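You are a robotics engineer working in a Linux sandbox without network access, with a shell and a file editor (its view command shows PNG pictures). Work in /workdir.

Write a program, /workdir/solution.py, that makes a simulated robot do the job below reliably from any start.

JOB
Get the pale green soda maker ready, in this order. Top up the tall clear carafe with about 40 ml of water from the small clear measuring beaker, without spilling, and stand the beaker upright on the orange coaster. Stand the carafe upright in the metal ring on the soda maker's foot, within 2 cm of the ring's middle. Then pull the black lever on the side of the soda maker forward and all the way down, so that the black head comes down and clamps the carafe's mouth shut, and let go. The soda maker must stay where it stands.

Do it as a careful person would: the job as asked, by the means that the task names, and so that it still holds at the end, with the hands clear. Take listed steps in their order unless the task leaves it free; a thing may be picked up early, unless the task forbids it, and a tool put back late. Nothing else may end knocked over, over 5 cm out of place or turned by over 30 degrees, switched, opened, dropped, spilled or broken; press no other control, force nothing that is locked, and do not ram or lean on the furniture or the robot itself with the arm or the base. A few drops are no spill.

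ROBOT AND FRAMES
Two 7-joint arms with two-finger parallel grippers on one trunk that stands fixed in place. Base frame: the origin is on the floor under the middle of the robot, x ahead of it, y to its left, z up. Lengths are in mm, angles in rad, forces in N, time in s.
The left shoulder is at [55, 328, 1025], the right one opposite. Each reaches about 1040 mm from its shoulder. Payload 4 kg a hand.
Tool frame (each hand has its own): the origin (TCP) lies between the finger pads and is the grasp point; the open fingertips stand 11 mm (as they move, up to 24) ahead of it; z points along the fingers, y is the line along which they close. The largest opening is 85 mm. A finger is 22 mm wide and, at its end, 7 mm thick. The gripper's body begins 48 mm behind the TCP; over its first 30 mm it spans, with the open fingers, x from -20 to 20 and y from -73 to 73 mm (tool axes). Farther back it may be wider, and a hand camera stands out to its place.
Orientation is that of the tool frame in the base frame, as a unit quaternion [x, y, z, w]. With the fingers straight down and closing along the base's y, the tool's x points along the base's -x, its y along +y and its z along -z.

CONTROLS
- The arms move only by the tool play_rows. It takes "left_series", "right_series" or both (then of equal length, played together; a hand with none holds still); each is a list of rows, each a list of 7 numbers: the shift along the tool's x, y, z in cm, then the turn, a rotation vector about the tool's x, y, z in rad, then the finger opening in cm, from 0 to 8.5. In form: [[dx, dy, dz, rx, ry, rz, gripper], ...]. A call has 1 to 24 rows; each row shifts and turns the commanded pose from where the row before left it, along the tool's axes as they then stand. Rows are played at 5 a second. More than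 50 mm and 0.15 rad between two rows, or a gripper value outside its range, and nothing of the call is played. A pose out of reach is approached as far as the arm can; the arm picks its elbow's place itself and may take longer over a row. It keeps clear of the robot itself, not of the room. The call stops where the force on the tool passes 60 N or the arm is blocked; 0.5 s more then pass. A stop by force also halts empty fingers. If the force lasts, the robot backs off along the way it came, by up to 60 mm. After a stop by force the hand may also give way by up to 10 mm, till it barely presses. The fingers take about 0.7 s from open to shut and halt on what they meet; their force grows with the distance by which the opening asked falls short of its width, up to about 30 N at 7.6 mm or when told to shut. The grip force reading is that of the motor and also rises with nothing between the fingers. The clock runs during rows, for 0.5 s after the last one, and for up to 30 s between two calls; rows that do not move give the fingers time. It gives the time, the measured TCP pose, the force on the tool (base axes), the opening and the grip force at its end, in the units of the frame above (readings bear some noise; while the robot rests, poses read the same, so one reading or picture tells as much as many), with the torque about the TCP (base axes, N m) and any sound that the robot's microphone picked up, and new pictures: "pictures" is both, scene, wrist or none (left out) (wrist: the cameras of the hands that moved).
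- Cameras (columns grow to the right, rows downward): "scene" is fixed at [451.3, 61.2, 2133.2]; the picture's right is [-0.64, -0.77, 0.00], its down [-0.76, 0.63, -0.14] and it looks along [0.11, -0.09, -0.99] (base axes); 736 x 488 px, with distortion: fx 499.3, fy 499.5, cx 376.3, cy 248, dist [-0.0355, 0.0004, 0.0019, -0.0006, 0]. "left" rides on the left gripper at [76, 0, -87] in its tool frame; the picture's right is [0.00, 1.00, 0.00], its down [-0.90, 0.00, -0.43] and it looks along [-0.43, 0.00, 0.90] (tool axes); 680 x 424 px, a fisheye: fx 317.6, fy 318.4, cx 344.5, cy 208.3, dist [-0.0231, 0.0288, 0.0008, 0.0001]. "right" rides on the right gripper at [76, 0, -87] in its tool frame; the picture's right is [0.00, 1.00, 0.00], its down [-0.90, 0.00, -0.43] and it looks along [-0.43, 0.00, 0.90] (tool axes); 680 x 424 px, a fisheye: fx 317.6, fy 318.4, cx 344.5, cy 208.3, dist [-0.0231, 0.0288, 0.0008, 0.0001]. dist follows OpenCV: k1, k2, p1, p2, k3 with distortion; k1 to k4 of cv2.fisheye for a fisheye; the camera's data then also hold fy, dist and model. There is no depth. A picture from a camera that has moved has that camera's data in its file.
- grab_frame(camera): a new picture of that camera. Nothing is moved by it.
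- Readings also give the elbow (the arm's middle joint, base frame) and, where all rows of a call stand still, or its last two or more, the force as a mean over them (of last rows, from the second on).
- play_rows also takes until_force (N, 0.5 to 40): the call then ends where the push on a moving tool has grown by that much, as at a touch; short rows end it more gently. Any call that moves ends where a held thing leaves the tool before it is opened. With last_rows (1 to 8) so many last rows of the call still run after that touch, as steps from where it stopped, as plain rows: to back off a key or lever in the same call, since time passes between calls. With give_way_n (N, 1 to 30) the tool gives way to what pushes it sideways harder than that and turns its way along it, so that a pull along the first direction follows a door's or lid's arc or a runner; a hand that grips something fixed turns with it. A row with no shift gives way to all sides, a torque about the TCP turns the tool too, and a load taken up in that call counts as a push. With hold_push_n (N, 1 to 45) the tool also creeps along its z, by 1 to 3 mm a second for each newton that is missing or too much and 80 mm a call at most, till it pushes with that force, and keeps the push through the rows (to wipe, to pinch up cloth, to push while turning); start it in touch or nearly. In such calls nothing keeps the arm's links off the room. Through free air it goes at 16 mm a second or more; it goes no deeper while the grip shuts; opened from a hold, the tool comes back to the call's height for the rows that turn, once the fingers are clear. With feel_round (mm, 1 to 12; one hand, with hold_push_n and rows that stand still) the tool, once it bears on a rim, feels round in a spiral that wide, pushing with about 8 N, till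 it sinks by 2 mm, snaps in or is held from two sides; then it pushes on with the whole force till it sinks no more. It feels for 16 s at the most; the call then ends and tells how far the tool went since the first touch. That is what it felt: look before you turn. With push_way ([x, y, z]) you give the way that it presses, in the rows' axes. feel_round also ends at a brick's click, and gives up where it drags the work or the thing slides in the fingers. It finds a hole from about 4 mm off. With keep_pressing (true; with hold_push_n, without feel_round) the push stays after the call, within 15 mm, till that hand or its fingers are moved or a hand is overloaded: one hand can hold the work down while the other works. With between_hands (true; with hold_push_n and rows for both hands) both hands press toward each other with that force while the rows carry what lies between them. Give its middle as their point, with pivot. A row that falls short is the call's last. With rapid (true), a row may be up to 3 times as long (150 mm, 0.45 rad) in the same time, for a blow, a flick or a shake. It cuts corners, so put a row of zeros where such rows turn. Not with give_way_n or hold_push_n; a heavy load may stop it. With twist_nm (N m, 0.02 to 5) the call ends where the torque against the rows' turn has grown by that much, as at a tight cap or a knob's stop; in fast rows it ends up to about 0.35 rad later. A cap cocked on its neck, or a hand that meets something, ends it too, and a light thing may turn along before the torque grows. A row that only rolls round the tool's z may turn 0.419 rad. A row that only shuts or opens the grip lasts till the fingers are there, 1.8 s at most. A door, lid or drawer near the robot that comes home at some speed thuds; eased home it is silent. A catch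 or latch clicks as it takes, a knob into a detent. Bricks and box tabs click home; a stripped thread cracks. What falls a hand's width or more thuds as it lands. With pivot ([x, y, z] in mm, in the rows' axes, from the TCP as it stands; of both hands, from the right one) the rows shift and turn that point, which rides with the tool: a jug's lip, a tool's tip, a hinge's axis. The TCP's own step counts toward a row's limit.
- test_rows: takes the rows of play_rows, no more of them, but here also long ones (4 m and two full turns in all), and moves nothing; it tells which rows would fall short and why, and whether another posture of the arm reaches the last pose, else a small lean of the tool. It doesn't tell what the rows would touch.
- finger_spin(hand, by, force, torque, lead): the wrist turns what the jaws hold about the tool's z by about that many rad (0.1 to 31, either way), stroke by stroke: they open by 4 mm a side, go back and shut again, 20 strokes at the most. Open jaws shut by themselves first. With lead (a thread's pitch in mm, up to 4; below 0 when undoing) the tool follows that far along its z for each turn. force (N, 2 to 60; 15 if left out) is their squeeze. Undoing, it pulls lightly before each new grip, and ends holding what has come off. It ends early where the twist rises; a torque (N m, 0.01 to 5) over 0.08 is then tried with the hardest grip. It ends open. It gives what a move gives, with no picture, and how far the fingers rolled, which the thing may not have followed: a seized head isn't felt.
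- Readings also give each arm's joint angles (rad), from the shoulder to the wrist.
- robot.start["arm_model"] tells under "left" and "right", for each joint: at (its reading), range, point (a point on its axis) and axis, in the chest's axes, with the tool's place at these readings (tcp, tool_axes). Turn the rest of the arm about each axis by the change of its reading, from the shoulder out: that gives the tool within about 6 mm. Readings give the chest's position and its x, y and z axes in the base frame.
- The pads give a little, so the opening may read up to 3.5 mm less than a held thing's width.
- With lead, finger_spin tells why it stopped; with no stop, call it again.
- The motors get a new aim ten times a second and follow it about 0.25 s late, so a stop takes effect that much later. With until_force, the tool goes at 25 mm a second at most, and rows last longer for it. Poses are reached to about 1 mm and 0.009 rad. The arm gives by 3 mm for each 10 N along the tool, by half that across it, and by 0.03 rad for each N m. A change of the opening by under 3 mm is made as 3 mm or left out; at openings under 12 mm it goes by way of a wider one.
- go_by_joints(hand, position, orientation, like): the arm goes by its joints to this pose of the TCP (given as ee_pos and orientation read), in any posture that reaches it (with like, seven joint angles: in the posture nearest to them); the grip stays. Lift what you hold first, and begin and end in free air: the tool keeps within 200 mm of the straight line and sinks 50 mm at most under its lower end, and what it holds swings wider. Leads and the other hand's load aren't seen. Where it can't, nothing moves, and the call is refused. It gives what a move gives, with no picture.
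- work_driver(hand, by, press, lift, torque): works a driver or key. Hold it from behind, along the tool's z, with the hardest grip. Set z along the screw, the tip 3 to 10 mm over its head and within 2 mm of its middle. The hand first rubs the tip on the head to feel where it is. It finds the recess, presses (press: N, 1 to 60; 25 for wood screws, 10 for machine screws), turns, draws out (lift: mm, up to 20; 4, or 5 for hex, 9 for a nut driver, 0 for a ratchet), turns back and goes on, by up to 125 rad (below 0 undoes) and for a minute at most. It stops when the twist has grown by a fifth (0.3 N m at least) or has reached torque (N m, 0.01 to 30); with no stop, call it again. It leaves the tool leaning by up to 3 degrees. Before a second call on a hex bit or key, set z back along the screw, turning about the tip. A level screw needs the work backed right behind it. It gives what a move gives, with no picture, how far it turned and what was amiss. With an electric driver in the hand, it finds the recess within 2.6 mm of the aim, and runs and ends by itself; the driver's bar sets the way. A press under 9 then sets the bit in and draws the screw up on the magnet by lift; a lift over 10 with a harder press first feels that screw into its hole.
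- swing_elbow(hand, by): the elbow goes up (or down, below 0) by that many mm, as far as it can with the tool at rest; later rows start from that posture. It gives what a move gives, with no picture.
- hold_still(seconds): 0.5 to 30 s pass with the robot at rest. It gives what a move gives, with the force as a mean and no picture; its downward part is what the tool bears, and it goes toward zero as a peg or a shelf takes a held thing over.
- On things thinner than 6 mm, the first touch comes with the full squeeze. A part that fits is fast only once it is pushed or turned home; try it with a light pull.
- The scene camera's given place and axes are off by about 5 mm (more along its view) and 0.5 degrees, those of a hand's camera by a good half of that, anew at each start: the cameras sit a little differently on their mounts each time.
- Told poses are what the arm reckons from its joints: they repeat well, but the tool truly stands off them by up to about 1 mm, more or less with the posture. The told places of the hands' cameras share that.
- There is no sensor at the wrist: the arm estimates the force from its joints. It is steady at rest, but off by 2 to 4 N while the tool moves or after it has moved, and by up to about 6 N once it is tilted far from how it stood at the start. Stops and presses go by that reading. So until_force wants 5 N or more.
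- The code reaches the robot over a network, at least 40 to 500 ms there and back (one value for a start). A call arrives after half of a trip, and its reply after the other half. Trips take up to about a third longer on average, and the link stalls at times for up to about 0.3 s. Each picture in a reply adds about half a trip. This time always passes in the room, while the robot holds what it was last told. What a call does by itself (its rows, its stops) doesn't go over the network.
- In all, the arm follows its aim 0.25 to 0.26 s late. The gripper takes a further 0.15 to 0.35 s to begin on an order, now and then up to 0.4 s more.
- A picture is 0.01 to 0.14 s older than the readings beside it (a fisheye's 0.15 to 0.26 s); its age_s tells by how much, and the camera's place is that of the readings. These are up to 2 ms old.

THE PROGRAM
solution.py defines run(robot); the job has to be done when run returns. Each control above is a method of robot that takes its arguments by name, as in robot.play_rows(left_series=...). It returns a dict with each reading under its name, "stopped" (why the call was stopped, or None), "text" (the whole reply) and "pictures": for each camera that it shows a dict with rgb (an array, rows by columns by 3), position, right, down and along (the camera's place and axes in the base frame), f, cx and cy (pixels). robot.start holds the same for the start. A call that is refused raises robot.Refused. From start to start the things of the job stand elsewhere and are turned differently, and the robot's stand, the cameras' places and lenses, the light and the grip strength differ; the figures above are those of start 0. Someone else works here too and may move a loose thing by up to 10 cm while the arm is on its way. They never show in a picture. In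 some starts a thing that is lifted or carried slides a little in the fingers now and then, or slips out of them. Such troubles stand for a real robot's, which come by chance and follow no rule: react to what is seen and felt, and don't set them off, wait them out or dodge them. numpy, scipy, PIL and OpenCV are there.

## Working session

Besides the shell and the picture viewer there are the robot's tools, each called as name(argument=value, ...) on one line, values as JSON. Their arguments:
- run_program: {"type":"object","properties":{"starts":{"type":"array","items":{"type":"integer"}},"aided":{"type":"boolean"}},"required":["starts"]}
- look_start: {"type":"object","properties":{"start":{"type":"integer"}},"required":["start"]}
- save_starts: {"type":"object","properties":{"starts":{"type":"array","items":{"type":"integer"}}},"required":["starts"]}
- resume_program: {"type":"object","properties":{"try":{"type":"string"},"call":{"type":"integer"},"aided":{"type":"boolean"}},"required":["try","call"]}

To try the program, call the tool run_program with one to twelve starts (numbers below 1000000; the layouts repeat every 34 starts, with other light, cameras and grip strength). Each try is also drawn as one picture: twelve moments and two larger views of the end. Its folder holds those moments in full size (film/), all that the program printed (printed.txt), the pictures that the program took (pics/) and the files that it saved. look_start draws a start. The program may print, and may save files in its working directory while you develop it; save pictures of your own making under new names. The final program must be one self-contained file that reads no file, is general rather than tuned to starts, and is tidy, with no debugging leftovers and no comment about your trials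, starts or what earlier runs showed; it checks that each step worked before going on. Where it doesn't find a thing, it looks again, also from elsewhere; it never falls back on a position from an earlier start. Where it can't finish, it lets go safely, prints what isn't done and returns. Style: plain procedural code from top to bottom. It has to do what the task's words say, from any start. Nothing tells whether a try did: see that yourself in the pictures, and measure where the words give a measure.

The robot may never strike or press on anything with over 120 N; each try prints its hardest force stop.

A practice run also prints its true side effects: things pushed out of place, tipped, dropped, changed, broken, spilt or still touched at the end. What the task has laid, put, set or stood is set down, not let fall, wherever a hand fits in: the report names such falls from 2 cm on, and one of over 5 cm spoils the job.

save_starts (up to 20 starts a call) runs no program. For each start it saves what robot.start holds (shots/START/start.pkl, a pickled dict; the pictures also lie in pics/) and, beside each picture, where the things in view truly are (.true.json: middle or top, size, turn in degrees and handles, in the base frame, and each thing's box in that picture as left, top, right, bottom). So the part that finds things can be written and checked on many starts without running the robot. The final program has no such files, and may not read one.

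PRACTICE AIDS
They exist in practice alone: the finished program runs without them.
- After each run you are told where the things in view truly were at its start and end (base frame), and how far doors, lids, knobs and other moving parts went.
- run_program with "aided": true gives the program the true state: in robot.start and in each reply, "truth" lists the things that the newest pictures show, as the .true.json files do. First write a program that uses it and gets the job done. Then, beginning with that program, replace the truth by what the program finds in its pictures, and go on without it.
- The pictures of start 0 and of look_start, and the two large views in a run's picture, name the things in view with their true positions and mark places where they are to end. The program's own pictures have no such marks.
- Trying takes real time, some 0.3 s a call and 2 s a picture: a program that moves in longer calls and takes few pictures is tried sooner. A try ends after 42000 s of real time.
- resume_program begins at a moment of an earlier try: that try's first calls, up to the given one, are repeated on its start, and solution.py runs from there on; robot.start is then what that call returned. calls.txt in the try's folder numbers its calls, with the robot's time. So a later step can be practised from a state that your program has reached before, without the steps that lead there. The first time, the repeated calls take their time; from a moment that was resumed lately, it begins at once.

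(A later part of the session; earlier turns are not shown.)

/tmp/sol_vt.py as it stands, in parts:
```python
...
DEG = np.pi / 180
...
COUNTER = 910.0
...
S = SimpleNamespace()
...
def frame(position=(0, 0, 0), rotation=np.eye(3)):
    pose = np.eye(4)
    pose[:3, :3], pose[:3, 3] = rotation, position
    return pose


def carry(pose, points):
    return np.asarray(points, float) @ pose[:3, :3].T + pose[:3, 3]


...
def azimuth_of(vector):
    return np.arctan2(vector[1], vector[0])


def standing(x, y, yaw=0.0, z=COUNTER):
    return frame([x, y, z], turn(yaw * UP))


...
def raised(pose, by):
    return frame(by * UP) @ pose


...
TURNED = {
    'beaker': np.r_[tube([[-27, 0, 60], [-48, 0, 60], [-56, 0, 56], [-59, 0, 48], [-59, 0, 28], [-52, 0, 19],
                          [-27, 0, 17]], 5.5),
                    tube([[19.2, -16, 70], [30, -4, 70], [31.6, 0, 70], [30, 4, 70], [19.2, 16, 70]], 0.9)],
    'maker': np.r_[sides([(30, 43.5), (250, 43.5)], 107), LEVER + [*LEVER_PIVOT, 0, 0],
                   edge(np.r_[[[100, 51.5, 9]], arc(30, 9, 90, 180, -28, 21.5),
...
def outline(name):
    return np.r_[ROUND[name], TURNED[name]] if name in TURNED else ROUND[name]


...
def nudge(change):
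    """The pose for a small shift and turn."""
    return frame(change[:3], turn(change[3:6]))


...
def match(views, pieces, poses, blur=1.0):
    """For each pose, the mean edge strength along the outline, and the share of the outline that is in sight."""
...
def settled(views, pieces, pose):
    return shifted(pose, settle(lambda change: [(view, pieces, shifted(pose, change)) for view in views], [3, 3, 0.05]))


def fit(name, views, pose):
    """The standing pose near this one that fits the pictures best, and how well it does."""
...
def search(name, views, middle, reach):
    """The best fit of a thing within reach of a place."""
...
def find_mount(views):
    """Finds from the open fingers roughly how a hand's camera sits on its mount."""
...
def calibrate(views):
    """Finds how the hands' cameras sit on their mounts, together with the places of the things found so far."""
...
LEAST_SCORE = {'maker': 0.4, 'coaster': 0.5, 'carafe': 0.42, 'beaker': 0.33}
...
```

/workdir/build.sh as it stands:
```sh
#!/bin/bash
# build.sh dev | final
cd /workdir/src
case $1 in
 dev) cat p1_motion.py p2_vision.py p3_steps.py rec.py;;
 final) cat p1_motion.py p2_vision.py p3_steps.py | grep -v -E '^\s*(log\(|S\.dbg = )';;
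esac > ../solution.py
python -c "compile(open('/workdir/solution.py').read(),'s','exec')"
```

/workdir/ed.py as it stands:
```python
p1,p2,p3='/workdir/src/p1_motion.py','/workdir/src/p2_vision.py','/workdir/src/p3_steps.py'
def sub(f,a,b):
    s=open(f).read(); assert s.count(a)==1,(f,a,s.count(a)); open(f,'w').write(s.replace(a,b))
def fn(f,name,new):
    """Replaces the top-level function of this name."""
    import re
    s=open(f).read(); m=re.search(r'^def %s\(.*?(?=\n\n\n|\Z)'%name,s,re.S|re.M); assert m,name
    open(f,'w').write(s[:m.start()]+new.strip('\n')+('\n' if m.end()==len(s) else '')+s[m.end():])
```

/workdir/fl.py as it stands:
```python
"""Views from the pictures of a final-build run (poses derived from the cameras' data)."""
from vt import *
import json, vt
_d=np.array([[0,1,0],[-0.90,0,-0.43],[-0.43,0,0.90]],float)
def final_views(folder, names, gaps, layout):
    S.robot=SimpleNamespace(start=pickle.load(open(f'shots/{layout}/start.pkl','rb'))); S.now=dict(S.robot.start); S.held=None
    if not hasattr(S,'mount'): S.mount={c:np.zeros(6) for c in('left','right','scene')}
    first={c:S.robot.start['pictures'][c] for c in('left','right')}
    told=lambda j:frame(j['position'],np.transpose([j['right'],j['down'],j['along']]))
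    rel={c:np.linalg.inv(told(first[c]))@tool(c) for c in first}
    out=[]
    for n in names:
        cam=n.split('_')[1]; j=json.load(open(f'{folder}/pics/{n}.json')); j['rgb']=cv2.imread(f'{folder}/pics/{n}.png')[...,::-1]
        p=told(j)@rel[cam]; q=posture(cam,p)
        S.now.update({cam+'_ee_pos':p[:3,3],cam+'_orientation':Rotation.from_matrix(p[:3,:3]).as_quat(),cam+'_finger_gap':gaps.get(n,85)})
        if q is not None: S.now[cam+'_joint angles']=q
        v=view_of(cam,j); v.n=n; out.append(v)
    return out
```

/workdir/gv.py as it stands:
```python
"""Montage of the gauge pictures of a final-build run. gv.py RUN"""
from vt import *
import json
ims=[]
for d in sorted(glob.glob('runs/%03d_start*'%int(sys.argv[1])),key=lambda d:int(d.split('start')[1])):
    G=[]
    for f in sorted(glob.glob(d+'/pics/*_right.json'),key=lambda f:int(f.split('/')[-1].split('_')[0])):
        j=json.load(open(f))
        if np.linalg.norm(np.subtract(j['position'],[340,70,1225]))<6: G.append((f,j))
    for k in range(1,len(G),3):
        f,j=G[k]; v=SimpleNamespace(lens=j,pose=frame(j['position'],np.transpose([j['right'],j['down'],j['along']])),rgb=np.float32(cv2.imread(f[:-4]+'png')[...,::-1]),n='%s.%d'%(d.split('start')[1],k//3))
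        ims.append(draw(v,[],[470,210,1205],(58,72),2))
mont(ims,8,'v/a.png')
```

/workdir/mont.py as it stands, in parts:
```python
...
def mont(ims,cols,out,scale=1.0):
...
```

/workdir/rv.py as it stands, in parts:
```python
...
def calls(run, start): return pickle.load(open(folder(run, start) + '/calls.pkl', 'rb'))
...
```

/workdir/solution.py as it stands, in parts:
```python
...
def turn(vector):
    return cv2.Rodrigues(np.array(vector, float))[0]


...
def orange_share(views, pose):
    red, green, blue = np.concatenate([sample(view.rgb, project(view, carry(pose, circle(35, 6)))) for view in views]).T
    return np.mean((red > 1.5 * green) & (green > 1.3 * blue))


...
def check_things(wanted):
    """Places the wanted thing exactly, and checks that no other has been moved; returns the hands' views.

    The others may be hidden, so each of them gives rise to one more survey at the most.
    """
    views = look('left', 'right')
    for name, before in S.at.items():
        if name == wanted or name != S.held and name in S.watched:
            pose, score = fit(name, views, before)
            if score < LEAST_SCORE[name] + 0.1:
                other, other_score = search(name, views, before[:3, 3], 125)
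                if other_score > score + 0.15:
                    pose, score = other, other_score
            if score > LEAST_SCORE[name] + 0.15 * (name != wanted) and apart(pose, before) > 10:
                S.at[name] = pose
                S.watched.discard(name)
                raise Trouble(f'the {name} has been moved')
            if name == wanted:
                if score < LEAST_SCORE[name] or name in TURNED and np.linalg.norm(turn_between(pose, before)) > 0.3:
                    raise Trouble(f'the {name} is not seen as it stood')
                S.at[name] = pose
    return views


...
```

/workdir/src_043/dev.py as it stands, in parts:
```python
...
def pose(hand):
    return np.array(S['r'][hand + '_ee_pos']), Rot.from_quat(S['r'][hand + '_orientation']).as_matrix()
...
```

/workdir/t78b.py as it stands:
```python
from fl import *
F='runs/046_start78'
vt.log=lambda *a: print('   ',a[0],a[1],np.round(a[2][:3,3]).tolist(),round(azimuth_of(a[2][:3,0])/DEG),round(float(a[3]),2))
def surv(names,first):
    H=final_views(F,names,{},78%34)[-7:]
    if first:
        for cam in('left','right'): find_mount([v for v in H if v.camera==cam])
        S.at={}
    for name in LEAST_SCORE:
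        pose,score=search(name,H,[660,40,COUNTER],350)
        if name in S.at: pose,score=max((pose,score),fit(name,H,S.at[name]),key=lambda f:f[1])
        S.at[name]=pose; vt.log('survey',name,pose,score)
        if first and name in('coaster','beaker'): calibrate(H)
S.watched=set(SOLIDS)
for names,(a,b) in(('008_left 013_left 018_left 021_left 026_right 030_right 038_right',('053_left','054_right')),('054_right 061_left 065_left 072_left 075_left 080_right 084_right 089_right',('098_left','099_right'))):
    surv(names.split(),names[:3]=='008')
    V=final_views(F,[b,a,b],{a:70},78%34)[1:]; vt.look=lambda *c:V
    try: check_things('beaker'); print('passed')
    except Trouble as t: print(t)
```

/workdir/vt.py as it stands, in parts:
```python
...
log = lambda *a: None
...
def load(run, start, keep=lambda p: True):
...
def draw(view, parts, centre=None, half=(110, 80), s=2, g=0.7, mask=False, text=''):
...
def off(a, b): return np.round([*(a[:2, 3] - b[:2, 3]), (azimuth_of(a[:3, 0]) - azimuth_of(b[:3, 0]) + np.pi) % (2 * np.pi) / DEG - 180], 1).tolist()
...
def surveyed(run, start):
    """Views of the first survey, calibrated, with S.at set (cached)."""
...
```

```bash
cd /workdir && grep -B6 "not seen as it stood" runs/018_start42/log.txt runs/016_start16/log.txt | cut -c1-200; grep -l "not seen as it stood" runs/*/printed.txt
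```

```text
runs/018_start42/log.txt-38 t-1.0 top_up>take_beaker>take>check_things>look left
runs/018_start42/log.txt-39 t-1.0 top_up>take_beaker>take>check_things>look right
runs/018_start42/log.txt-   ## check maker [801, -9, 910] score 0.70   
runs/018_start42/log.txt-   ## check coaster [827, 159, 910] score 0.75   
runs/018_start42/log.txt-   ## check carafe [624, 51, 910] score 0.83   
runs/018_start42/log.txt-   ## check beaker* [594, 213, 910] score 0.51   
runs/018_start42/log.txt:   ## TROUBLE the beaker is not seen as it stood
--
runs/016_start16/log.txt-258 t576.3 beaker_to_coaster>stand_on>slide>play  l [829.4, 111.0, 990.4] q[0.5, 0.8, 0.3, 1.4, -0.4, 0.1, 0.1] F[2.0, 0.8, -1.3] gap 49.7
runs/016_start16/log.txt-260 t-1.0 beaker_to_coaster>stand_on>check_things>look left
runs/016_start16/log.txt-261 t-1.0 beaker_to_coaster>stand_on>check_things>look right
runs/016_start16/log.txt-   ## check maker [804, -59, 910] score 0.90 err [-0.7, 0.8, 0.0] yaw -1  
runs/016_start16/log.txt-   ## check coaster* [825, 114, 910] score 0.39 err [-2.8, 1.5, 0.0] yaw 0  
runs/016_start16/log.txt-   ## search coaster* [825, 116, 910] score 0.45 err [-3.5, 4.0, 0.0] yaw 0  0.45 0.27 0.26 0.26
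runs/016_start16/log.txt:   ## TROUBLE the coaster is not seen as it stood
runs/016_start16/printed.txt
runs/017_start23/printed.txt
runs/018_start42/printed.txt
runs/044_start98/printed.txt
runs/046_start78/printed.txt
```

```bash
cd /workdir && cat > t42.py <<'E'
from vt import *
H=surveyed(18,42); M=dict(S.mount); C=rv.calls(18,42)
V=load(18,42,lambda p:p['n'] in(38,39)); S.mount=M
for v in V: v.pose=v.told@nudge(M[v.camera])
before=C[39]['at']['beaker']; print(np.round(before[:3,3],1),azimuth_of(before[:3,0])/DEG, C[-1]['at'].keys())
yaws=np.arange(0,360,2)
def curve(V,pose):
    turns=standing(*pose[:2,3])@np.array([standing(0,0,y,0) for y in yaws*DEG]); s=match(V,TURNED['beaker'],turns,2)[0]
    pk=np.flatnonzero(s==ndimage.maximum_filter(s,7,mode='wrap')); pk=pk[np.argsort(-s[pk])[:4]]; return ' '.join('%d(%.2f)'%(yaws[k],s[k]) for k in pk)
print('survey',curve([v for v in H if v.camera!='scene'],before)); print('close',curve(V,before)); p,s=fit('beaker',V,before); print(off(p,before),s)
q=settled(V,outline('beaker'),before); print('kept yaw',off(q,before),match(V,outline('beaker'),q)[0])
print([ (c['n'],np.round(c['at']['beaker'][:2,3]).tolist(),round(azimuth_of(c['at']['beaker'][:3,0])/DEG)) for c in C[30:100:12]])
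mont([draw(v,[(TURNED['beaker'],before),(TURNED['beaker'],p)],carry(before,[0,0,40]),(95,85),2,mask=True) for v in V],2,'v/a.png')
E
export OMP_NUM_THREADS=1 OPENBLAS_NUM_THREADS=1; python t42.py
```

```text
[592.1 211.1 910. ] -169.11226750096938 dict_keys(['maker', 'coaster', 'carafe', 'beaker'])
survey 190(0.27) 274(0.03) 82(0.03) 6(0.03)
close 190(0.24) 10(0.23) 20(0.15) 40(0.15)
[1.8, 1.8, -179.9] 0.5071753454810687
kept yaw [3.0, 1.9, -1.4] 0.5137849929050465
[(30, [592.0, 211.0], -169), (42, [592.0, 211.0], -169), (54, [592.0, 211.0], -169), (66, [592.0, 211.0], -169), (78, [595.0, 213.0], -170), (90, [595.0, 213.0], -170)]
```

```bash
cd /workdir && cat > t78d.py <<'E'
from fl import *
F='runs/046_start78'
S.mount={'left':np.array([-.4,-2.02,.42,-1.56e-3,4.48e-3,1.26e-3]),'right':np.array([-.59,3.6,4.27,-1e-3,-2.6e-3,3.5e-3]),'scene':np.zeros(6)}
yaws=np.arange(0,360,2)
for a,b in(('053_left','054_right'),('098_left','099_right')):
    V=final_views(F,[b,a,b],{a:70},78%34)[1:]; print(a)
    for dy in(-2,-1,0,1,2):
        out=[]
        for dx in(-2,-1,0,1,2):
            before=standing(620.4+dx,229.0+dy,172.3*DEG); turns=before@np.array([standing(0,0,y,0) for y in yaws*DEG]); s=match(V,TURNED['beaker'],turns,2)[0]
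            near=np.cos(yaws*DEG)>np.cos(0.3); out.append('%4d %.2f/%.2f'%(yaws[s.argmax()],s[near].max(),s[~near].max()))
        print('  ',' | '.join(out))
E
export OMP_NUM_THREADS=1 OPENBLAS_NUM_THREADS=1; python t78d.py
```

```text
053_left
    296 0.15/0.17 |  294 0.17/0.18 |  294 0.17/0.18 |    2 0.17/0.16 |    4 0.17/0.14
    296 0.18/0.18 |    2 0.20/0.18 |    0 0.21/0.17 |    0 0.20/0.15 |    0 0.20/0.13
      0 0.18/0.17 |    0 0.21/0.16 |    0 0.23/0.15 |    0 0.24/0.15 |  358 0.23/0.15
      0 0.17/0.14 |    0 0.20/0.15 |    0 0.23/0.15 |  358 0.25/0.15 |  358 0.26/0.15
     10 0.14/0.13 |  358 0.18/0.14 |  358 0.21/0.14 |  358 0.24/0.13 |  358 0.26/0.13
098_left
    296 0.13/0.16 |  294 0.15/0.16 |    2 0.16/0.15 |    2 0.17/0.16 |  344 0.17/0.17
    296 0.16/0.17 |    2 0.19/0.16 |    0 0.20/0.15 |    0 0.20/0.15 |    0 0.19/0.16
      0 0.16/0.16 |    0 0.20/0.14 |    0 0.22/0.14 |    0 0.23/0.15 |  358 0.22/0.16
      0 0.16/0.14 |    0 0.19/0.15 |    0 0.22/0.15 |  358 0.24/0.16 |  358 0.26/0.17
     10 0.14/0.14 |   10 0.16/0.14 |  358 0.20/0.15 |  358 0.23/0.16 |  358 0.26/0.16
```

```bash
cd /workdir && cat > e_trust.py <<'E'
from ed import *
fn(p2,'fit','''
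def fit(name, views, pose, trust=0.0):
    """The standing pose near this one that fits the pictures best, and how well it does; trust favours its turn."""
    if name in TURNED:
        yaws = np.arange(-180, 180, 2) * DEG
        turns = pose @ np.array([standing(0, 0, yaw, 0) for yaw in yaws])
        pose = turns[np.argmax(match(views, TURNED[name], turns, 2)[0] + trust * (abs(yaws) < 0.2))]
    pose = settled(views, outline(name), pose)
    return pose, match(views, outline(name), pose)[0] * (name != 'coaster' or orange_share(views, pose) > 0.1)
''')
sub(p2,'''            pose, score = fit(name, views, before)
''','''            pose, score = fit(name, views, before, 0.05)
''')
E
python e_trust.py && ./build.sh final && awk 'length>120' solution.py; python -m pyflakes solution.py 2>&1 | head -5; export OMP_NUM_THREADS=1 OPENBLAS_NUM_THREADS=1; python t78b.py | grep -E "beaker|pass|not"; cat layouts.txt | tr '\n' ' ' | cut -c1-200; echo; timeout 400 python fake.py $(cat layouts.txt | tr ' ' '\n' | head -4) 2>&1 | cut -c1-200 | tail -12
```

```text
python3.13: No module named pyflakes
    survey beaker [621.0, 229.0, 910.0] 172 0.5
    check beaker* [621.0, 228.0, 910.0] 172 0.48
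passed
    survey beaker [621.0, 229.0, 910.0] 173 0.52
    check beaker* [621.0, 229.0, 910.0] 172 0.46
passed
13_0:0 13_9:1 13_12:2 13_1:3 13_1:4 13_18:5 13_0:6 13_9:7 10_4:8 13_1:9 13_9:10 13_12:11 13_1:12 13_9:13 13_12:14 13_0:15 13_1:16 13_12:17 13_0:18 13_1:19 10_4:20 13_1:21 13_9:22 10_4:23 13_0:24 13_9:

13_0:0 bend 0.75 ['run', 'top_up'] 16s 68 hops, least 23 l [17, -70, -45] pasta [98, 254, 1004] map9 beaker_to_coaster>let_go>set_fingers: b az166 p90 | b az166 p66 | LOWb1 | c az-5 p8 | LOWc1
13_9:1 bend 0.22 ['run', 'top_up'] 12s 64 hops, least 27 l [17, -66, -45] pasta [-62, 252, 1030] map13 beaker_to_coaster>carry_low>creep: b az-140 p90 | b az180 p44 | LOWb2 | c az-20 p8 | LOWc1
13_12:2 bend 0.19 ['run', 'top_up'] 13s 60 hops, least 11 l [17, -66, -45] pasta [-52, 266, 1031] map9 beaker_to_coaster>carry_low>creep: b az140 p90 | b az28 p44 | LOWb2 | c az-20 p8 | LOWc1
13_1:3 bend 0.32 ['run', 'top_up'] 14s 59 hops, least 25 l [-159, 37, 28] handle [-192, 0, 949] map23 carafe_to_ring>take>slide: b az180 p90 | b az180 p44 | LOWb1 | c az-20 p8 | LOWc1 | jump 0.31 run 
```

```bash
cd /workdir && ./build.sh final && mkdir -p src_051 && cp src/p[123]*.py src_051/ && cp solution.py src_051/solution_final.py && md5sum solution.py
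```

```text
66a9979722ceaf829a496a9be48027bc  solution.py
```

run_program(starts=[85,86,87,88,89,90])

```text
start 85: the program ran to its end; ended at 461 s after 252 calls; force stops 0; side effects: none; picture: runs/051_start85/film.png
truly, at the start (base frame, mm): small measuring beaker middle [590.0, 220.0, 945.0], turned 180.0 degrees; soda carafe middle [537.0, 125.0, 1007.0], turned 125.0 degrees; cork coaster middle [758.0, 135.0, 913.0], turned -88.0 degrees; soda maker stand top [755.0, -10.0, 926.0], turned -90.0 degrees; soda maker clamp lever middle [770.0, -64.0, 1268.0], turned to 0.1 degrees (shut 0.0, open 85.0); strawberry middle [550.0, -338.0, 929.0], turned -154.0 degrees; strawberry middle [581.0, -297.0, 929.0], turned 86.0 degrees; blue berry dish middle [580.0, -320.0, 921.0], turned 90.0 degrees; strawberry middle [604.0, -330.0, 930.0], turned -29.0 degrees; yellow pasta dish middle [615.0, 370.0, 936.0], turned 90.0 degrees; pasta maker start button middle [701.0, 325.0, 1123.0], slid to -0.0 (shut 0.0, open 3.0); pasta die ring middle [689.0, 370.0, 1035.0], turned to 60.0 degrees (shut 0.0, open 60.0); white milk pitcher middle [570.0, -100.0, 972.0], turned -90.0 degrees; blender speed dial middle [717.0, -320.0, 995.0], turned to 0.0 degrees (shut 0.0, open 120.0); blender jug middle [810.0, -345.0, 1163.0], turned -90.0 degrees; blender drive middle [810.0, -320.0, 1056.0], turned to 0.0 degrees (shut 0.0, open 180.0)
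truly, at the end (base frame, mm): small measuring beaker middle [777.0, 144.0, 951.0], turned -152.0 degrees; soda carafe middle [754.0, -10.0, 1023.0], turned 140.0 degrees; cork coaster middle [758.0, 135.0, 913.0], turned -88.0 degrees; soda maker clamp lever middle [732.0, -64.0, 1235.0], turned to 85.0 degrees (shut 0.0, open 85.0); pasta maker start button middle [701.0, 325.0, 1123.0], slid to -0.0 (shut 0.0, open 3.0); white milk pitcher middle [570.0, -100.0, 972.0], turned -90.0 degrees; strawberry middle [550.0, -338.0, 929.0], turned -154.0 degrees; pasta die ring middle [689.0, 370.0, 1035.0], turned to 60.0 degrees (shut 0.0, open 60.0); strawberry middle [581.0, -297.0, 929.0], turned 86.0 degrees; blue berry dish middle [580.0, -320.0, 921.0], turned 90.0 degrees; yellow pasta dish middle [615.0, 370.0, 936.0], turned 90.0 degrees; strawberry middle [604.0, -330.0, 930.0], turned -29.0 degrees; blender speed dial middle [717.0, -320.0, 995.0], turned to 0.0 degrees (shut 0.0, open 120.0); blender lid middle [810.0, -320.0, 1272.0], turned -90.0 degrees; soda maker head middle [754.0, -11.0, 1130.0], slid to 51.9 (shut 0.0, open 53.0); blender jug middle [810.0, -345.0, 1163.0], turned -90.0 degrees
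truly, parts that move: soda maker clamp lever turns from 0 (shut) to 85 (open) degrees: 0.1 at the start, 0.1 to 85 on the way, 85 at the end; pasta maker start button slides from 0 (shut) to 3 (open) mm: -0 at the start, -0 to -0 on the way, -0 at the end; pasta die ring turns from 0 (shut) to 60 (open) degrees: 60 at the start, 60 to 60 on the way, 60 at the end; blender speed dial turns from 0 (shut) to 120 (open) degrees: 0 at the start, 0 to 0 on the way, 0 at the end; blender drive turns from 0 (shut) to 180 (open) degrees: 0 at the start, 0 to 0 on the way, 0 at the end; soda maker head slides from 0 (shut) to 53 (open) mm: 0.2 at the start, 0.2 to 51.9 on the way, 51.9 at the end; soda maker gas button slides from 0 (shut) to 8 (open) mm: -0 at the start, -0 to -0 on the way, -0 at the end; pasta maker lid turns from 0 (shut) to 98 (open) degrees: -0 at the start, -0 to -0 on the way, -0 at the end
Done: about 38 ml added, beaker on the coaster, carafe clamped in the ring.

start 86: the program ran to its end; ended at 674 s after 277 calls; force stops 0; side effects: none; picture: runs/051_start86/film.png
truly, at the start (base frame, mm): small measuring beaker middle [540.0, 220.0, 945.0], turned 180.0 degrees; soda carafe middle [500.0, 110.0, 1007.0], turned -157.0 degrees; cork coaster middle [722.0, 179.0, 913.0], turned 103.0 degrees; soda maker stand top [705.0, -10.0, 926.0], turned -90.0 degrees; soda maker clamp lever middle [720.0, -64.0, 1268.0], turned to 0.1 degrees (shut 0.0, open 85.0); strawberry middle [500.0, -338.0, 929.0], turned -154.0 degrees; strawberry middle [531.0, -297.0, 929.0], turned 86.0 degrees; blue berry dish middle [530.0, -320.0, 921.0], turned 90.0 degrees; strawberry middle [554.0, -330.0, 930.0], turned -29.0 degrees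; yellow pasta dish middle [565.0, 370.0, 936.0], turned 90.0 degrees; pasta maker start button middle [651.0, 325.0, 1123.0], slid to -0.0 (shut 0.0, open 3.0); pasta die ring middle [639.0, 370.0, 1035.0], turned to 60.0 degrees (shut 0.0, open 60.0); white milk pitcher middle [520.0, -100.0, 972.0], turned -90.0 degrees; blender speed dial middle [667.0, -320.0, 995.0], turned to 0.0 degrees (shut 0.0, open 120.0); blender jug middle [760.0, -345.0, 1163.0], turned -90.0 degrees; blender drive middle [760.0, -320.0, 1056.0], turned to 0.0 degrees (shut 0.0, open 180.0)
truly, at the end (base frame, mm): small measuring beaker middle [702.0, 165.0, 951.0], turned 7.0 degrees; soda carafe middle [703.0, -9.0, 1023.0], turned 154.0 degrees; cork coaster middle [722.0, 179.0, 913.0], turned 103.0 degrees; soda maker clamp lever middle [682.0, -64.0, 1236.0], turned to 84.2 degrees (shut 0.0, open 85.0); pasta maker start button middle [651.0, 325.0, 1123.0], slid to -0.0 (shut 0.0, open 3.0); white milk pitcher middle [520.0, -100.0, 972.0], turned -90.0 degrees; pasta die ring middle [639.0, 370.0, 1035.0], turned to 60.0 degrees (shut 0.0, open 60.0); strawberry middle [531.0, -297.0, 929.0], turned 86.0 degrees; strawberry middle [500.0, -338.0, 929.0], turned -154.0 degrees; yellow pasta dish middle [565.0, 370.0, 936.0], turned 90.0 degrees; blue berry dish middle [530.0, -320.0, 921.0], turned 90.0 degrees; strawberry middle [554.0, -330.0, 930.0], turned -29.0 degrees; blender speed dial middle [667.0, -320.0, 995.0], turned to 0.0 degrees (shut 0.0, open 120.0); blender lid middle [760.0, -320.0, 1272.0], turned -90.0 degrees; blender jug middle [760.0, -345.0, 1163.0], turned -90.0 degrees; soda maker head middle [703.0, -10.0, 1130.0], slid to 51.9 (shut 0.0, open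 53.0)
truly, parts that move: soda maker clamp lever turns from 0 (shut) to 85 (open) degrees: 0.1 at the start, 0.1 to 85 on the way, 84.2 at the end; pasta maker start button slides from 0 (shut) to 3 (open) mm: -0 at the start, -0 to -0 on the way, -0 at the end; pasta die ring turns from 0 (shut) to 60 (open) degrees: 60 at the start, 60 to 60 on the way, 60 at the end; blender speed dial turns from 0 (shut) to 120 (open) degrees: 0 at the start, 0 to 0 on the way, 0 at the end; blender drive turns from 0 (shut) to 180 (open) degrees: 0 at the start, 0 to 0 on the way, 0 at the end; soda maker head slides from 0 (shut) to 53 (open) mm: 0.2 at the start, 0.2 to 51.9 on the way, 51.9 at the end; soda maker gas button slides from 0 (shut) to 8 (open) mm: -0 at the start, -0 to -0 on the way, -0 at the end; pasta maker lid turns from 0 (shut) to 98 (open) degrees: -0 at the start, -0 to -0 on the way, -0 at the end
Looking again, because the beaker is not seen as it stood
Done: about 39 ml added, beaker on the coaster, carafe clamped in the ring.

start 87: the program ran to its end; ended at 482 s after 248 calls; force stops 0; side effects: none; picture: runs/051_start87/film.png
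truly, at the start (base frame, mm): small measuring beaker middle [600.0, 224.0, 945.0], turned 171.0 degrees; soda carafe middle [642.0, 45.0, 1007.0], turned -86.0 degrees; cork coaster middle [828.0, 185.0, 913.0], turned 79.0 degrees; soda maker stand top [805.0, -10.0, 926.0], turned -90.0 degrees; soda maker clamp lever middle [820.0, -64.0, 1268.0], turned to 0.1 degrees (shut 0.0, open 85.0); strawberry middle [600.0, -338.0, 929.0], turned -154.0 degrees; strawberry middle [631.0, -297.0, 929.0], turned 86.0 degrees; blue berry dish middle [630.0, -320.0, 921.0], turned 90.0 degrees; strawberry middle [654.0, -330.0, 930.0], turned -29.0 degrees; yellow pasta dish middle [665.0, 370.0, 936.0], turned 90.0 degrees; white milk pitcher middle [620.0, -100.0, 972.0], turned -90.0 degrees; pasta maker start button middle [751.0, 325.0, 1123.0], slid to -0.0 (shut 0.0, open 3.0); pasta die ring middle [739.0, 370.0, 1035.0], turned to 60.0 degrees (shut 0.0, open 60.0); blender speed dial middle [767.0, -320.0, 995.0], turned to 0.0 degrees (shut 0.0, open 120.0)
truly, at the end (base frame, mm): small measuring beaker middle [850.0, 174.0, 951.0], turned -178.0 degrees; soda carafe middle [800.0, -10.0, 1023.0], turned -104.0 degrees; cork coaster middle [828.0, 185.0, 913.0], turned 79.0 degrees; soda maker clamp lever middle [779.0, -64.0, 1235.0], turned to 85.0 degrees (shut 0.0, open 85.0); white milk pitcher middle [620.0, -100.0, 972.0], turned -90.0 degrees; pasta maker start button middle [751.0, 325.0, 1123.0], slid to -0.0 (shut 0.0, open 3.0); strawberry middle [600.0, -338.0, 929.0], turned -154.0 degrees; strawberry middle [631.0, -297.0, 929.0], turned 86.0 degrees; pasta die ring middle [739.0, 370.0, 1035.0], turned to 60.0 degrees (shut 0.0, open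 60.0); blue berry dish middle [630.0, -320.0, 921.0], turned 90.0 degrees; yellow pasta dish middle [665.0, 370.0, 936.0], turned 90.0 degrees; strawberry middle [654.0, -330.0, 930.0], turned -29.0 degrees
truly, parts that move: soda maker clamp lever turns from 0 (shut) to 85 (open) degrees: 0.1 at the start, 0.1 to 85 on the way, 85 at the end; pasta maker start button slides from 0 (shut) to 3 (open) mm: -0 at the start, -0 to -0 on the way, -0 at the end; pasta die ring turns from 0 (shut) to 60 (open) degrees: 60 at the start, 60 to 60 on the way, 60 at the end; blender speed dial turns from 0 (shut) to 120 (open) degrees: 0 at the start, 0 to 0 on the way, 0 at the end; soda maker head slides from 0 (shut) to 53 (open) mm: 0.2 at the start, 0.2 to 51.9 on the way, 51.9 at the end; soda maker gas button slides from 0 (shut) to 8 (open) mm: -0 at the start, -0 to -0 on the way, -0 at the end; pasta maker lid turns from 0 (shut) to 98 (open) degrees: -0 at the start, -0 to -0 on the way, -0 at the end; cutlery top drawer slides from 0 (shut) to 445 (open) mm: 0 at the start, 0 to 0 on the way, 0 at the end
Done: about 37 ml added, beaker on the coaster, carafe clamped in the ring.

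start 88: the program ran to its end; ended at 475 s after 249 calls; force stops 0; side effects: none; picture: runs/051_start88/film.png
truly, at the start (base frame, mm): small measuring beaker middle [581.0, 178.0, 945.0], turned 164.0 degrees; soda carafe middle [591.0, 39.0, 1007.0], turned 27.0 degrees; cork coaster middle [848.0, 121.0, 913.0], turned 13.0 degrees; soda maker stand top [805.0, -60.0, 926.0], turned -90.0 degrees; soda maker clamp lever middle [820.0, -114.0, 1268.0], turned to 0.1 degrees (shut 0.0, open 85.0); strawberry middle [600.0, -388.0, 929.0], turned -154.0 degrees; strawberry middle [631.0, -347.0, 929.0], turned 86.0 degrees; blue berry dish middle [630.0, -370.0, 921.0], turned 90.0 degrees; white milk pitcher middle [620.0, -150.0, 972.0], turned -90.0 degrees; strawberry middle [654.0, -380.0, 930.0], turned -29.0 degrees; yellow pasta dish middle [665.0, 320.0, 936.0], turned 90.0 degrees; pasta die ring middle [739.0, 320.0, 1035.0], turned to 60.0 degrees (shut 0.0, open 60.0); pasta maker start button middle [751.0, 275.0, 1123.0], slid to -0.0 (shut 0.0, open 3.0); blender speed dial middle [767.0, -370.0, 995.0], turned to 0.0 degrees (shut 0.0, open 120.0)
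truly, at the end (base frame, mm): small measuring beaker middle [828.0, 124.0, 951.0], turned 0.0 degrees; soda carafe middle [803.0, -60.0, 1023.0], turned 10.0 degrees; cork coaster middle [848.0, 121.0, 913.0], turned 13.0 degrees; soda maker stand top [802.0, -61.0, 926.0], turned -91.0 degrees; soda maker clamp lever middle [781.0, -115.0, 1235.0], turned to 85.0 degrees (shut 0.0, open 85.0); white milk pitcher middle [620.0, -150.0, 972.0], turned -90.0 degrees; pasta maker start button middle [751.0, 275.0, 1123.0], slid to -0.0 (shut 0.0, open 3.0); pasta die ring middle [739.0, 320.0, 1035.0], turned to 60.0 degrees (shut 0.0, open 60.0); strawberry middle [600.0, -388.0, 929.0], turned -154.0 degrees; strawberry middle [631.0, -347.0, 929.0], turned 86.0 degrees; yellow pasta dish middle [665.0, 320.0, 936.0], turned 90.0 degrees; blue berry dish middle [630.0, -370.0, 921.0], turned 90.0 degrees; strawberry middle [654.0, -380.0, 930.0], turned -29.0 degrees
truly, parts that move: soda maker clamp lever turns from 0 (shut) to 85 (open) degrees: 0.1 at the start, 0.1 to 85 on the way, 85 at the end; pasta die ring turns from 0 (shut) to 60 (open) degrees: 60 at the start, 60 to 60 on the way, 60 at the end; pasta maker start button slides from 0 (shut) to 3 (open) mm: -0 at the start, -0 to -0 on the way, -0 at the end; blender speed dial turns from 0 (shut) to 120 (open) degrees: 0 at the start, 0 to 0 on the way, 0 at the end; soda maker head slides from 0 (shut) to 53 (open) mm: 0.2 at the start, 0.2 to 51.9 on the way, 51.9 at the end; soda maker gas button slides from 0 (shut) to 8 (open) mm: -0 at the start, -0 to -0 on the way, -0 at the end; pasta maker lid turns from 0 (shut) to 98 (open) degrees: -0 at the start, -0 to -0 on the way, -0 at the end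; cutlery top drawer slides from 0 (shut) to 445 (open) mm: 0 at the start, 0 to 0 on the way, 0 at the end
Done: about 39 ml added, beaker on the coaster, carafe clamped in the ring.

start 89: the program ran to its end; ended at 459 s after 238 calls; force stops 0; side effects: none; picture: runs/051_start89/film.png
truly, at the start (base frame, mm): small measuring beaker middle [559.0, 95.0, 945.0], turned -149.0 degrees; soda carafe middle [526.0, -41.0, 1007.0], turned 0.0 degrees; cork coaster middle [767.0, 87.0, 913.0], turned -41.0 degrees; soda maker stand top [755.0, -110.0, 926.0], turned -90.0 degrees; soda maker clamp lever middle [770.0, -164.0, 1268.0], turned to 0.1 degrees (shut 0.0, open 85.0); white milk pitcher middle [570.0, -200.0, 972.0], turned -90.0 degrees; strawberry middle [550.0, -438.0, 929.0], turned -154.0 degrees; strawberry middle [581.0, -397.0, 929.0], turned 86.0 degrees; blue berry dish middle [580.0, -420.0, 921.0], turned 90.0 degrees; yellow pasta dish middle [615.0, 270.0, 936.0], turned 90.0 degrees; strawberry middle [604.0, -430.0, 930.0], turned -29.0 degrees; pasta die ring middle [689.0, 270.0, 1035.0], turned to 60.0 degrees (shut 0.0, open 60.0); pasta maker start button middle [701.0, 225.0, 1123.0], slid to -0.0 (shut 0.0, open 3.0); blender speed dial middle [717.0, -420.0, 995.0], turned to 0.0 degrees (shut 0.0, open 120.0); flour crock middle [610.0, 610.0, 965.0], turned -90.0 degrees; soda maker head middle [755.0, -110.0, 1182.0], slid to 0.2 (shut 0.0, open 53.0)
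truly, at the end (base frame, mm): small measuring beaker middle [787.0, 78.0, 951.0], turned -171.0 degrees; soda carafe middle [750.0, -110.0, 1023.0], turned -11.0 degrees; cork coaster middle [767.0, 87.0, 913.0], turned -41.0 degrees; soda maker clamp lever middle [729.0, -163.0, 1235.0], turned to 85.0 degrees (shut 0.0, open 85.0); white milk pitcher middle [570.0, -200.0, 972.0], turned -90.0 degrees; pasta maker start button middle [701.0, 225.0, 1123.0], slid to -0.0 (shut 0.0, open 3.0); pasta die ring middle [689.0, 270.0, 1035.0], turned to 60.0 degrees (shut 0.0, open 60.0); yellow pasta dish middle [615.0, 270.0, 936.0], turned 90.0 degrees; soda maker head middle [751.0, -109.0, 1130.0], slid to 51.9 (shut 0.0, open 53.0); strawberry middle [581.0, -397.0, 929.0], turned 86.0 degrees; soda maker gas button middle [776.0, -110.0, 1274.0], slid to -0.0 (shut 0.0, open 8.0); strawberry middle [550.0, -438.0, 929.0], turned -154.0 degrees; blue berry dish middle [580.0, -420.0, 921.0], turned 90.0 degrees; strawberry middle [604.0, -430.0, 930.0], turned -29.0 degrees; blender speed dial middle [717.0, -420.0, 995.0], turned to 0.0 degrees (shut 0.0, open 120.0)
truly, parts that move: soda maker clamp lever turns from 0 (shut) to 85 (open) degrees: 0.1 at the start, 0.1 to 85 on the way, 85 at the end; pasta die ring turns from 0 (shut) to 60 (open) degrees: 60 at the start, 60 to 60 on the way, 60 at the end; pasta maker start button slides from 0 (shut) to 3 (open) mm: -0 at the start, -0 to -0 on the way, -0 at the end; blender speed dial turns from 0 (shut) to 120 (open) degrees: 0 at the start, 0 to 0 on the way, 0 at the end; soda maker head slides from 0 (shut) to 53 (open) mm: 0.2 at the start, 0.2 to 51.9 on the way, 51.9 at the end; soda maker gas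 button slides from 0 (shut) to 8 (open) mm: -0 at the start, -0 to -0 on the way, -0 at the end; pasta maker lid turns from 0 (shut) to 98 (open) degrees: -0 at the start, -0 to -0 on the way, -0 at the end; cutlery top drawer slides from 0 (shut) to 445 (open) mm: 0 at the start, 0 to 0 on the way, 0 at the end
Done: about 38 ml added, beaker on the coaster, carafe clamped in the ring.

start 90: the program ran to its end; ended at 496 s after 248 calls; force stops 0; side effects: none; picture: runs/051_start90/film.png
truly, at the start (base frame, mm): small measuring beaker middle [590.0, 220.0, 945.0], turned 180.0 degrees; soda carafe middle [523.0, 127.0, 1007.0], turned -34.0 degrees; cork coaster middle [832.0, 174.0, 913.0], turned 47.0 degrees; soda maker stand top [755.0, -10.0, 926.0], turned -90.0 degrees; soda maker clamp lever middle [770.0, -64.0, 1268.0], turned to 0.1 degrees (shut 0.0, open 85.0); strawberry middle [550.0, -338.0, 929.0], turned -154.0 degrees; strawberry middle [581.0, -297.0, 929.0], turned 86.0 degrees; blue berry dish middle [580.0, -320.0, 921.0], turned 90.0 degrees; strawberry middle [604.0, -330.0, 930.0], turned -29.0 degrees; yellow pasta dish middle [615.0, 370.0, 936.0], turned 90.0 degrees; pasta maker start button middle [701.0, 325.0, 1123.0], slid to -0.0 (shut 0.0, open 3.0); pasta die ring middle [689.0, 370.0, 1035.0], turned to 60.0 degrees (shut 0.0, open 60.0); white milk pitcher middle [570.0, -100.0, 972.0], turned -90.0 degrees; blender speed dial middle [717.0, -320.0, 995.0], turned to 0.0 degrees (shut 0.0, open 120.0); blender jug middle [810.0, -345.0, 1163.0], turned -90.0 degrees; blender drive middle [810.0, -320.0, 1056.0], turned to 0.0 degrees (shut 0.0, open 180.0)
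truly, at the end (base frame, mm): small measuring beaker middle [850.0, 168.0, 951.0], turned -166.0 degrees; soda carafe middle [753.0, -8.0, 1023.0], turned -31.0 degrees; cork coaster middle [832.0, 174.0, 913.0], turned 47.0 degrees; soda maker clamp lever middle [732.0, -63.0, 1235.0], turned to 85.0 degrees (shut 0.0, open 85.0); pasta maker start button middle [701.0, 325.0, 1123.0], slid to -0.0 (shut 0.0, open 3.0); white milk pitcher middle [570.0, -100.0, 972.0], turned -90.0 degrees; strawberry middle [550.0, -338.0, 929.0], turned -154.0 degrees; pasta die ring middle [689.0, 370.0, 1035.0], turned to 60.0 degrees (shut 0.0, open 60.0); strawberry middle [581.0, -297.0, 929.0], turned 86.0 degrees; blue berry dish middle [580.0, -320.0, 921.0], turned 90.0 degrees; yellow pasta dish middle [615.0, 370.0, 936.0], turned 90.0 degrees; strawberry middle [604.0, -330.0, 930.0], turned -29.0 degrees; blender speed dial middle [717.0, -320.0, 995.0], turned to 0.0 degrees (shut 0.0, open 120.0); blender lid middle [810.0, -320.0, 1272.0], turned -90.0 degrees; soda maker head middle [754.0, -10.0, 1130.0], slid to 51.9 (shut 0.0, open 53.0); blender jug middle [810.0, -345.0, 1163.0], turned -90.0 degrees
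truly, parts that move: soda maker clamp lever turns from 0 (shut) to 85 (open) degrees: 0.1 at the start, 0.1 to 85 on the way, 85 at the end; pasta maker start button slides from 0 (shut) to 3 (open) mm: -0 at the start, -0 to -0 on the way, -0 at the end; pasta die ring turns from 0 (shut) to 60 (open) degrees: 60 at the start, 60 to 60 on the way, 60 at the end; blender speed dial turns from 0 (shut) to 120 (open) degrees: 0 at the start, 0 to 0 on the way, 0 at the end; blender drive turns from 0 (shut) to 180 (open) degrees: 0 at the start, 0 to 0 on the way, 0 at the end; soda maker head slides from 0 (shut) to 53 (open) mm: 0.2 at the start, 0.2 to 51.9 on the way, 51.9 at the end; soda maker gas button slides from 0 (shut) to 8 (open) mm: -0 at the start, -0 to -0 on the way, -0 at the end; pasta maker lid turns from 0 (shut) to 98 (open) degrees: -0 at the start, -0 to -0 on the way, -0 at the end
Done: about 39 ml added, beaker on the coaster, carafe clamped in the ring.
```

```bash
cd /workdir; export OMP_NUM_THREADS=1 OPENBLAS_NUM_THREADS=1; python gv.py 51; python - <<'E'
import glob, json, numpy as np
for f in sorted(glob.glob('runs/051_start86/pics/*.json'),key=lambda f:int(f.split('/')[-1].split('_')[0])):
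    j=json.load(open(f)); print(f.split('/')[-1][:-5], np.round(j['position']).astype(int).tolist(), end=' | ')
E
```

```text
000_left [297, 334, 1216] | 000_scene [322, 527, 1903] | 000_right [298, -336, 1216] | 008_left [380, 130, 1330] | 013_left [521, 189, 1339] | 018_left [470, 448, 1330] | 022_left [356, 329, 1335] | 026_right [400, -70, 1300] | 030_right [520, -90, 1340] | 038_right [356, -270, 1335] | 041_scene [322, 527, 1903] | 053_left [578, 268, 1140] | 054_right [356, -270, 1335] | 061_left [569, 275, 1071] | 070_left [523, 262, 1321] | 072_right [341, 70, 1226] | 075_right [341, 70, 1226] | 079_right [341, 70, 1226] | 086_left [523, 262, 1291] | 087_right [357, -270, 1336] | 092_left [574, 78, 1287] | 093_right [357, -270, 1336] | 109_left [522, 261, 1321] | 111_right [341, 71, 1226] | 114_right [341, 71, 1226] | 117_right [341, 71, 1226] | 133_left [430, 183, 1141] | 134_right [355, -270, 1335] | 142_left [430, 186, 1142] | 143_right [355, -270, 1335] | 149_left [355, 152, 1330] | 152_left [495, 212, 1340] | 158_left [444, 472, 1330] | 161_left [330, 353, 1335] | 168_right [376, -46, 1300] | 171_right [494, -66, 1340] | 177_right [330, -247, 1335] | 186_left [482, 229, 1161] | 187_right [330, -247, 1335] | 194_left [503, 226, 1098] | 199_left [683, 160, 1154] | 200_right [330, -246, 1335] | 204_left [737, 168, 1105] | 205_right [330, -247, 1335] | 212_left [713, 162, 1166] | 213_right [330, -247, 1335] | 222_left [393, 90, 1231] | 223_right [330, -247, 1335] | 229_left [433, 96, 1197] | 233_left [457, 98, 1198] | 236_left [485, 99, 1201] | 239_left [514, 100, 1202] | 242_left [547, 99, 1203] | 247_left [547, 99, 1203] | 248_right [488, -135, 1230] | 251_left [547, 100, 1213] | 252_right [488, -135, 1230] | 255_left [572, 82, 1212] | 256_right [488, -135,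 1230] | 259_left [598, 63, 1212] | 260_right [488, -135, 1230] | 263_left [623, 46, 1213] | 264_right [488, -135, 1230] | 268_left [649, 28, 1213] | 269_right [488, -135, 1230] | 271_left [649, 28, 1212] | 272_right [489, -135, 1230] | 279_left [615, 53, 1250] | 280_right [488, -135, 1230] | 288_left [617, 55, 1251] | 289_right [488, -135, 1230] | 292_left [515, 119, 1290] | 299_left [515, 119, 1290] | 300_right [593, -67, 1432] | 312_left [515, 119, 1290] | 
```

View /workdir/v/a.png

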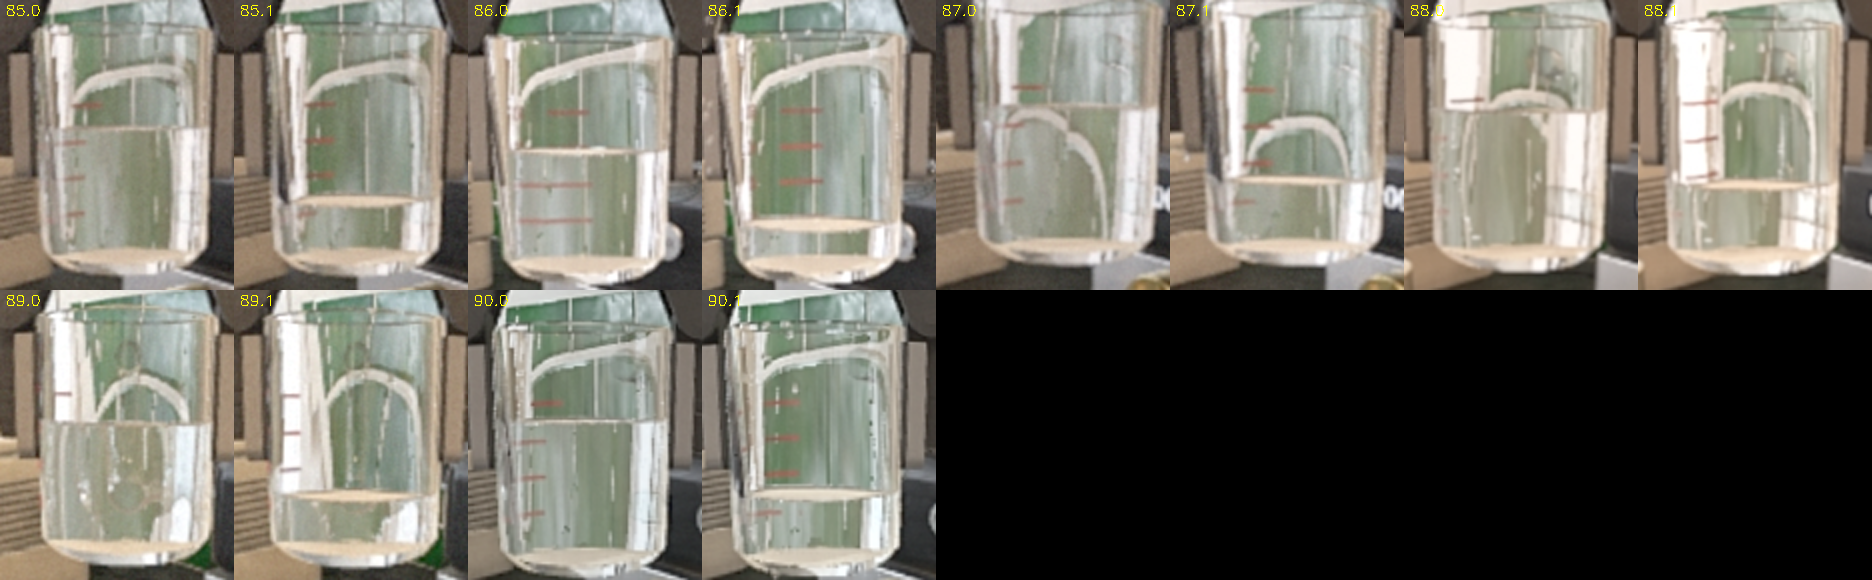

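```bash
cd /workdir && cat > t86.py <<'E'
from fl import *
F='runs/051_start86'; L=86%34
vt.log=lambda *a: print('   ',a[0],a[1],np.round(a[2][:3,3],1).tolist(),round(azimuth_of(a[2][:3,0])/DEG),round(float(a[3]),2))
def surv(names,first):
    H=final_views(F,names,{},L)[-7:]
    if first:
        for cam in('left','right'): find_mount([v for v in H if v.camera==cam])
        S.at={}
    for name in LEAST_SCORE:
        pose,score=search(name,H,[660,40,COUNTER],350)
        S.at[name]=pose; vt.log('survey',name,pose,score)
        if first and name in('coaster','beaker'): calibrate(H)
surv('008_left 013_left 018_left 022_left 026_right 030_right 038_right'.split(),True)
surv('143_right 149_left 152_left 158_left 161_left 168_right 171_right 177_right'.split(),False)
V=final_views(F,['143_right','142_left','143_right'],{'142_left':70},L)[1:]
before=S.at['beaker']; p,s=fit('beaker',V,before,0.05); print(off(p,before),s)
g=raised(V[0].left,-53)@frame([0,0,42]); print('grip',np.round(g[:3,3],1),azimuth_of(g[:3,0])/DEG)
yaws=np.arange(-180,180,2)
for dy in(-3,0,3):
    out=[]
    for dx in(-3,0,3):
        b=frame([dx,dy,0])@before; turns=b@np.array([standing(0,0,y,0) for y in yaws*DEG]); s=match(V,TURNED['beaker'],turns,2)[0]; near=abs(yaws)<11
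        out.append('%4d %.2f/%.2f fit %.2f'%(yaws[s.argmax()],s[near].max(),s[~near].max(),fit('beaker',V,b,.05)[1]))
    print('  ',' | '.join(out))
W=final_views(F,['133_left'],{'133_left':50},L)
mont([draw(v,[(outline('beaker'),before)],carry(before,[0,0,40]),(110,95),2,mask=True) for v in W+V],3,'v/a.png')
E
export OMP_NUM_THREADS=1 OPENBLAS_NUM_THREADS=1; python t86.py
```

```text
    survey maker [705.5, -11.6, 910.0] 0 0.98
    survey coaster [723.5, 176.4, 910.0] 0 1.45
    survey carafe [500.7, 108.4, 910.0] 0 0.7
    survey beaker [519.7, 218.6, 910.0] 180 0.42
    survey maker [704.5, -10.5, 910.0] 0 1.11
    survey coaster [721.5, 178.0, 910.0] 0 1.55
    survey carafe [500.6, 108.8, 910.0] 0 0.71
    survey beaker [489.6, 227.9, 910.0] -9 0.45
[-1.4, -0.7, -4.6] 0.41884568380117965
grip [488.4 228.6 958.8] -142.51496181275965
      0 0.27/0.18 fit 0.43 |    4 0.29/0.16 fit 0.43 |    6 0.19/0.13 fit 0.40
     -4 0.29/0.25 fit 0.42 |   -4 0.31/0.27 fit 0.42 |    0 0.20/0.17 fit 0.43
     -6 0.31/0.22 fit 0.42 |   -6 0.30/0.27 fit 0.39 |   -6 0.24/0.20 fit 0.38
```

View /workdir/v/a.png

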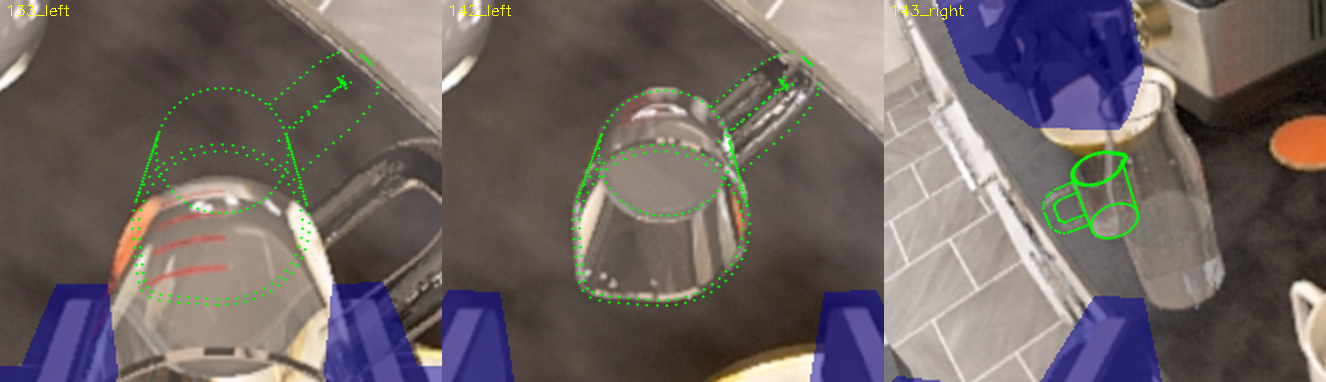

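```bash
cd /workdir && md5sum solution.py src_051/solution_final.py
```

```text
66a9979722ceaf829a496a9be48027bc  solution.py
66a9979722ceaf829a496a9be48027bc  src_051/solution_final.py
```

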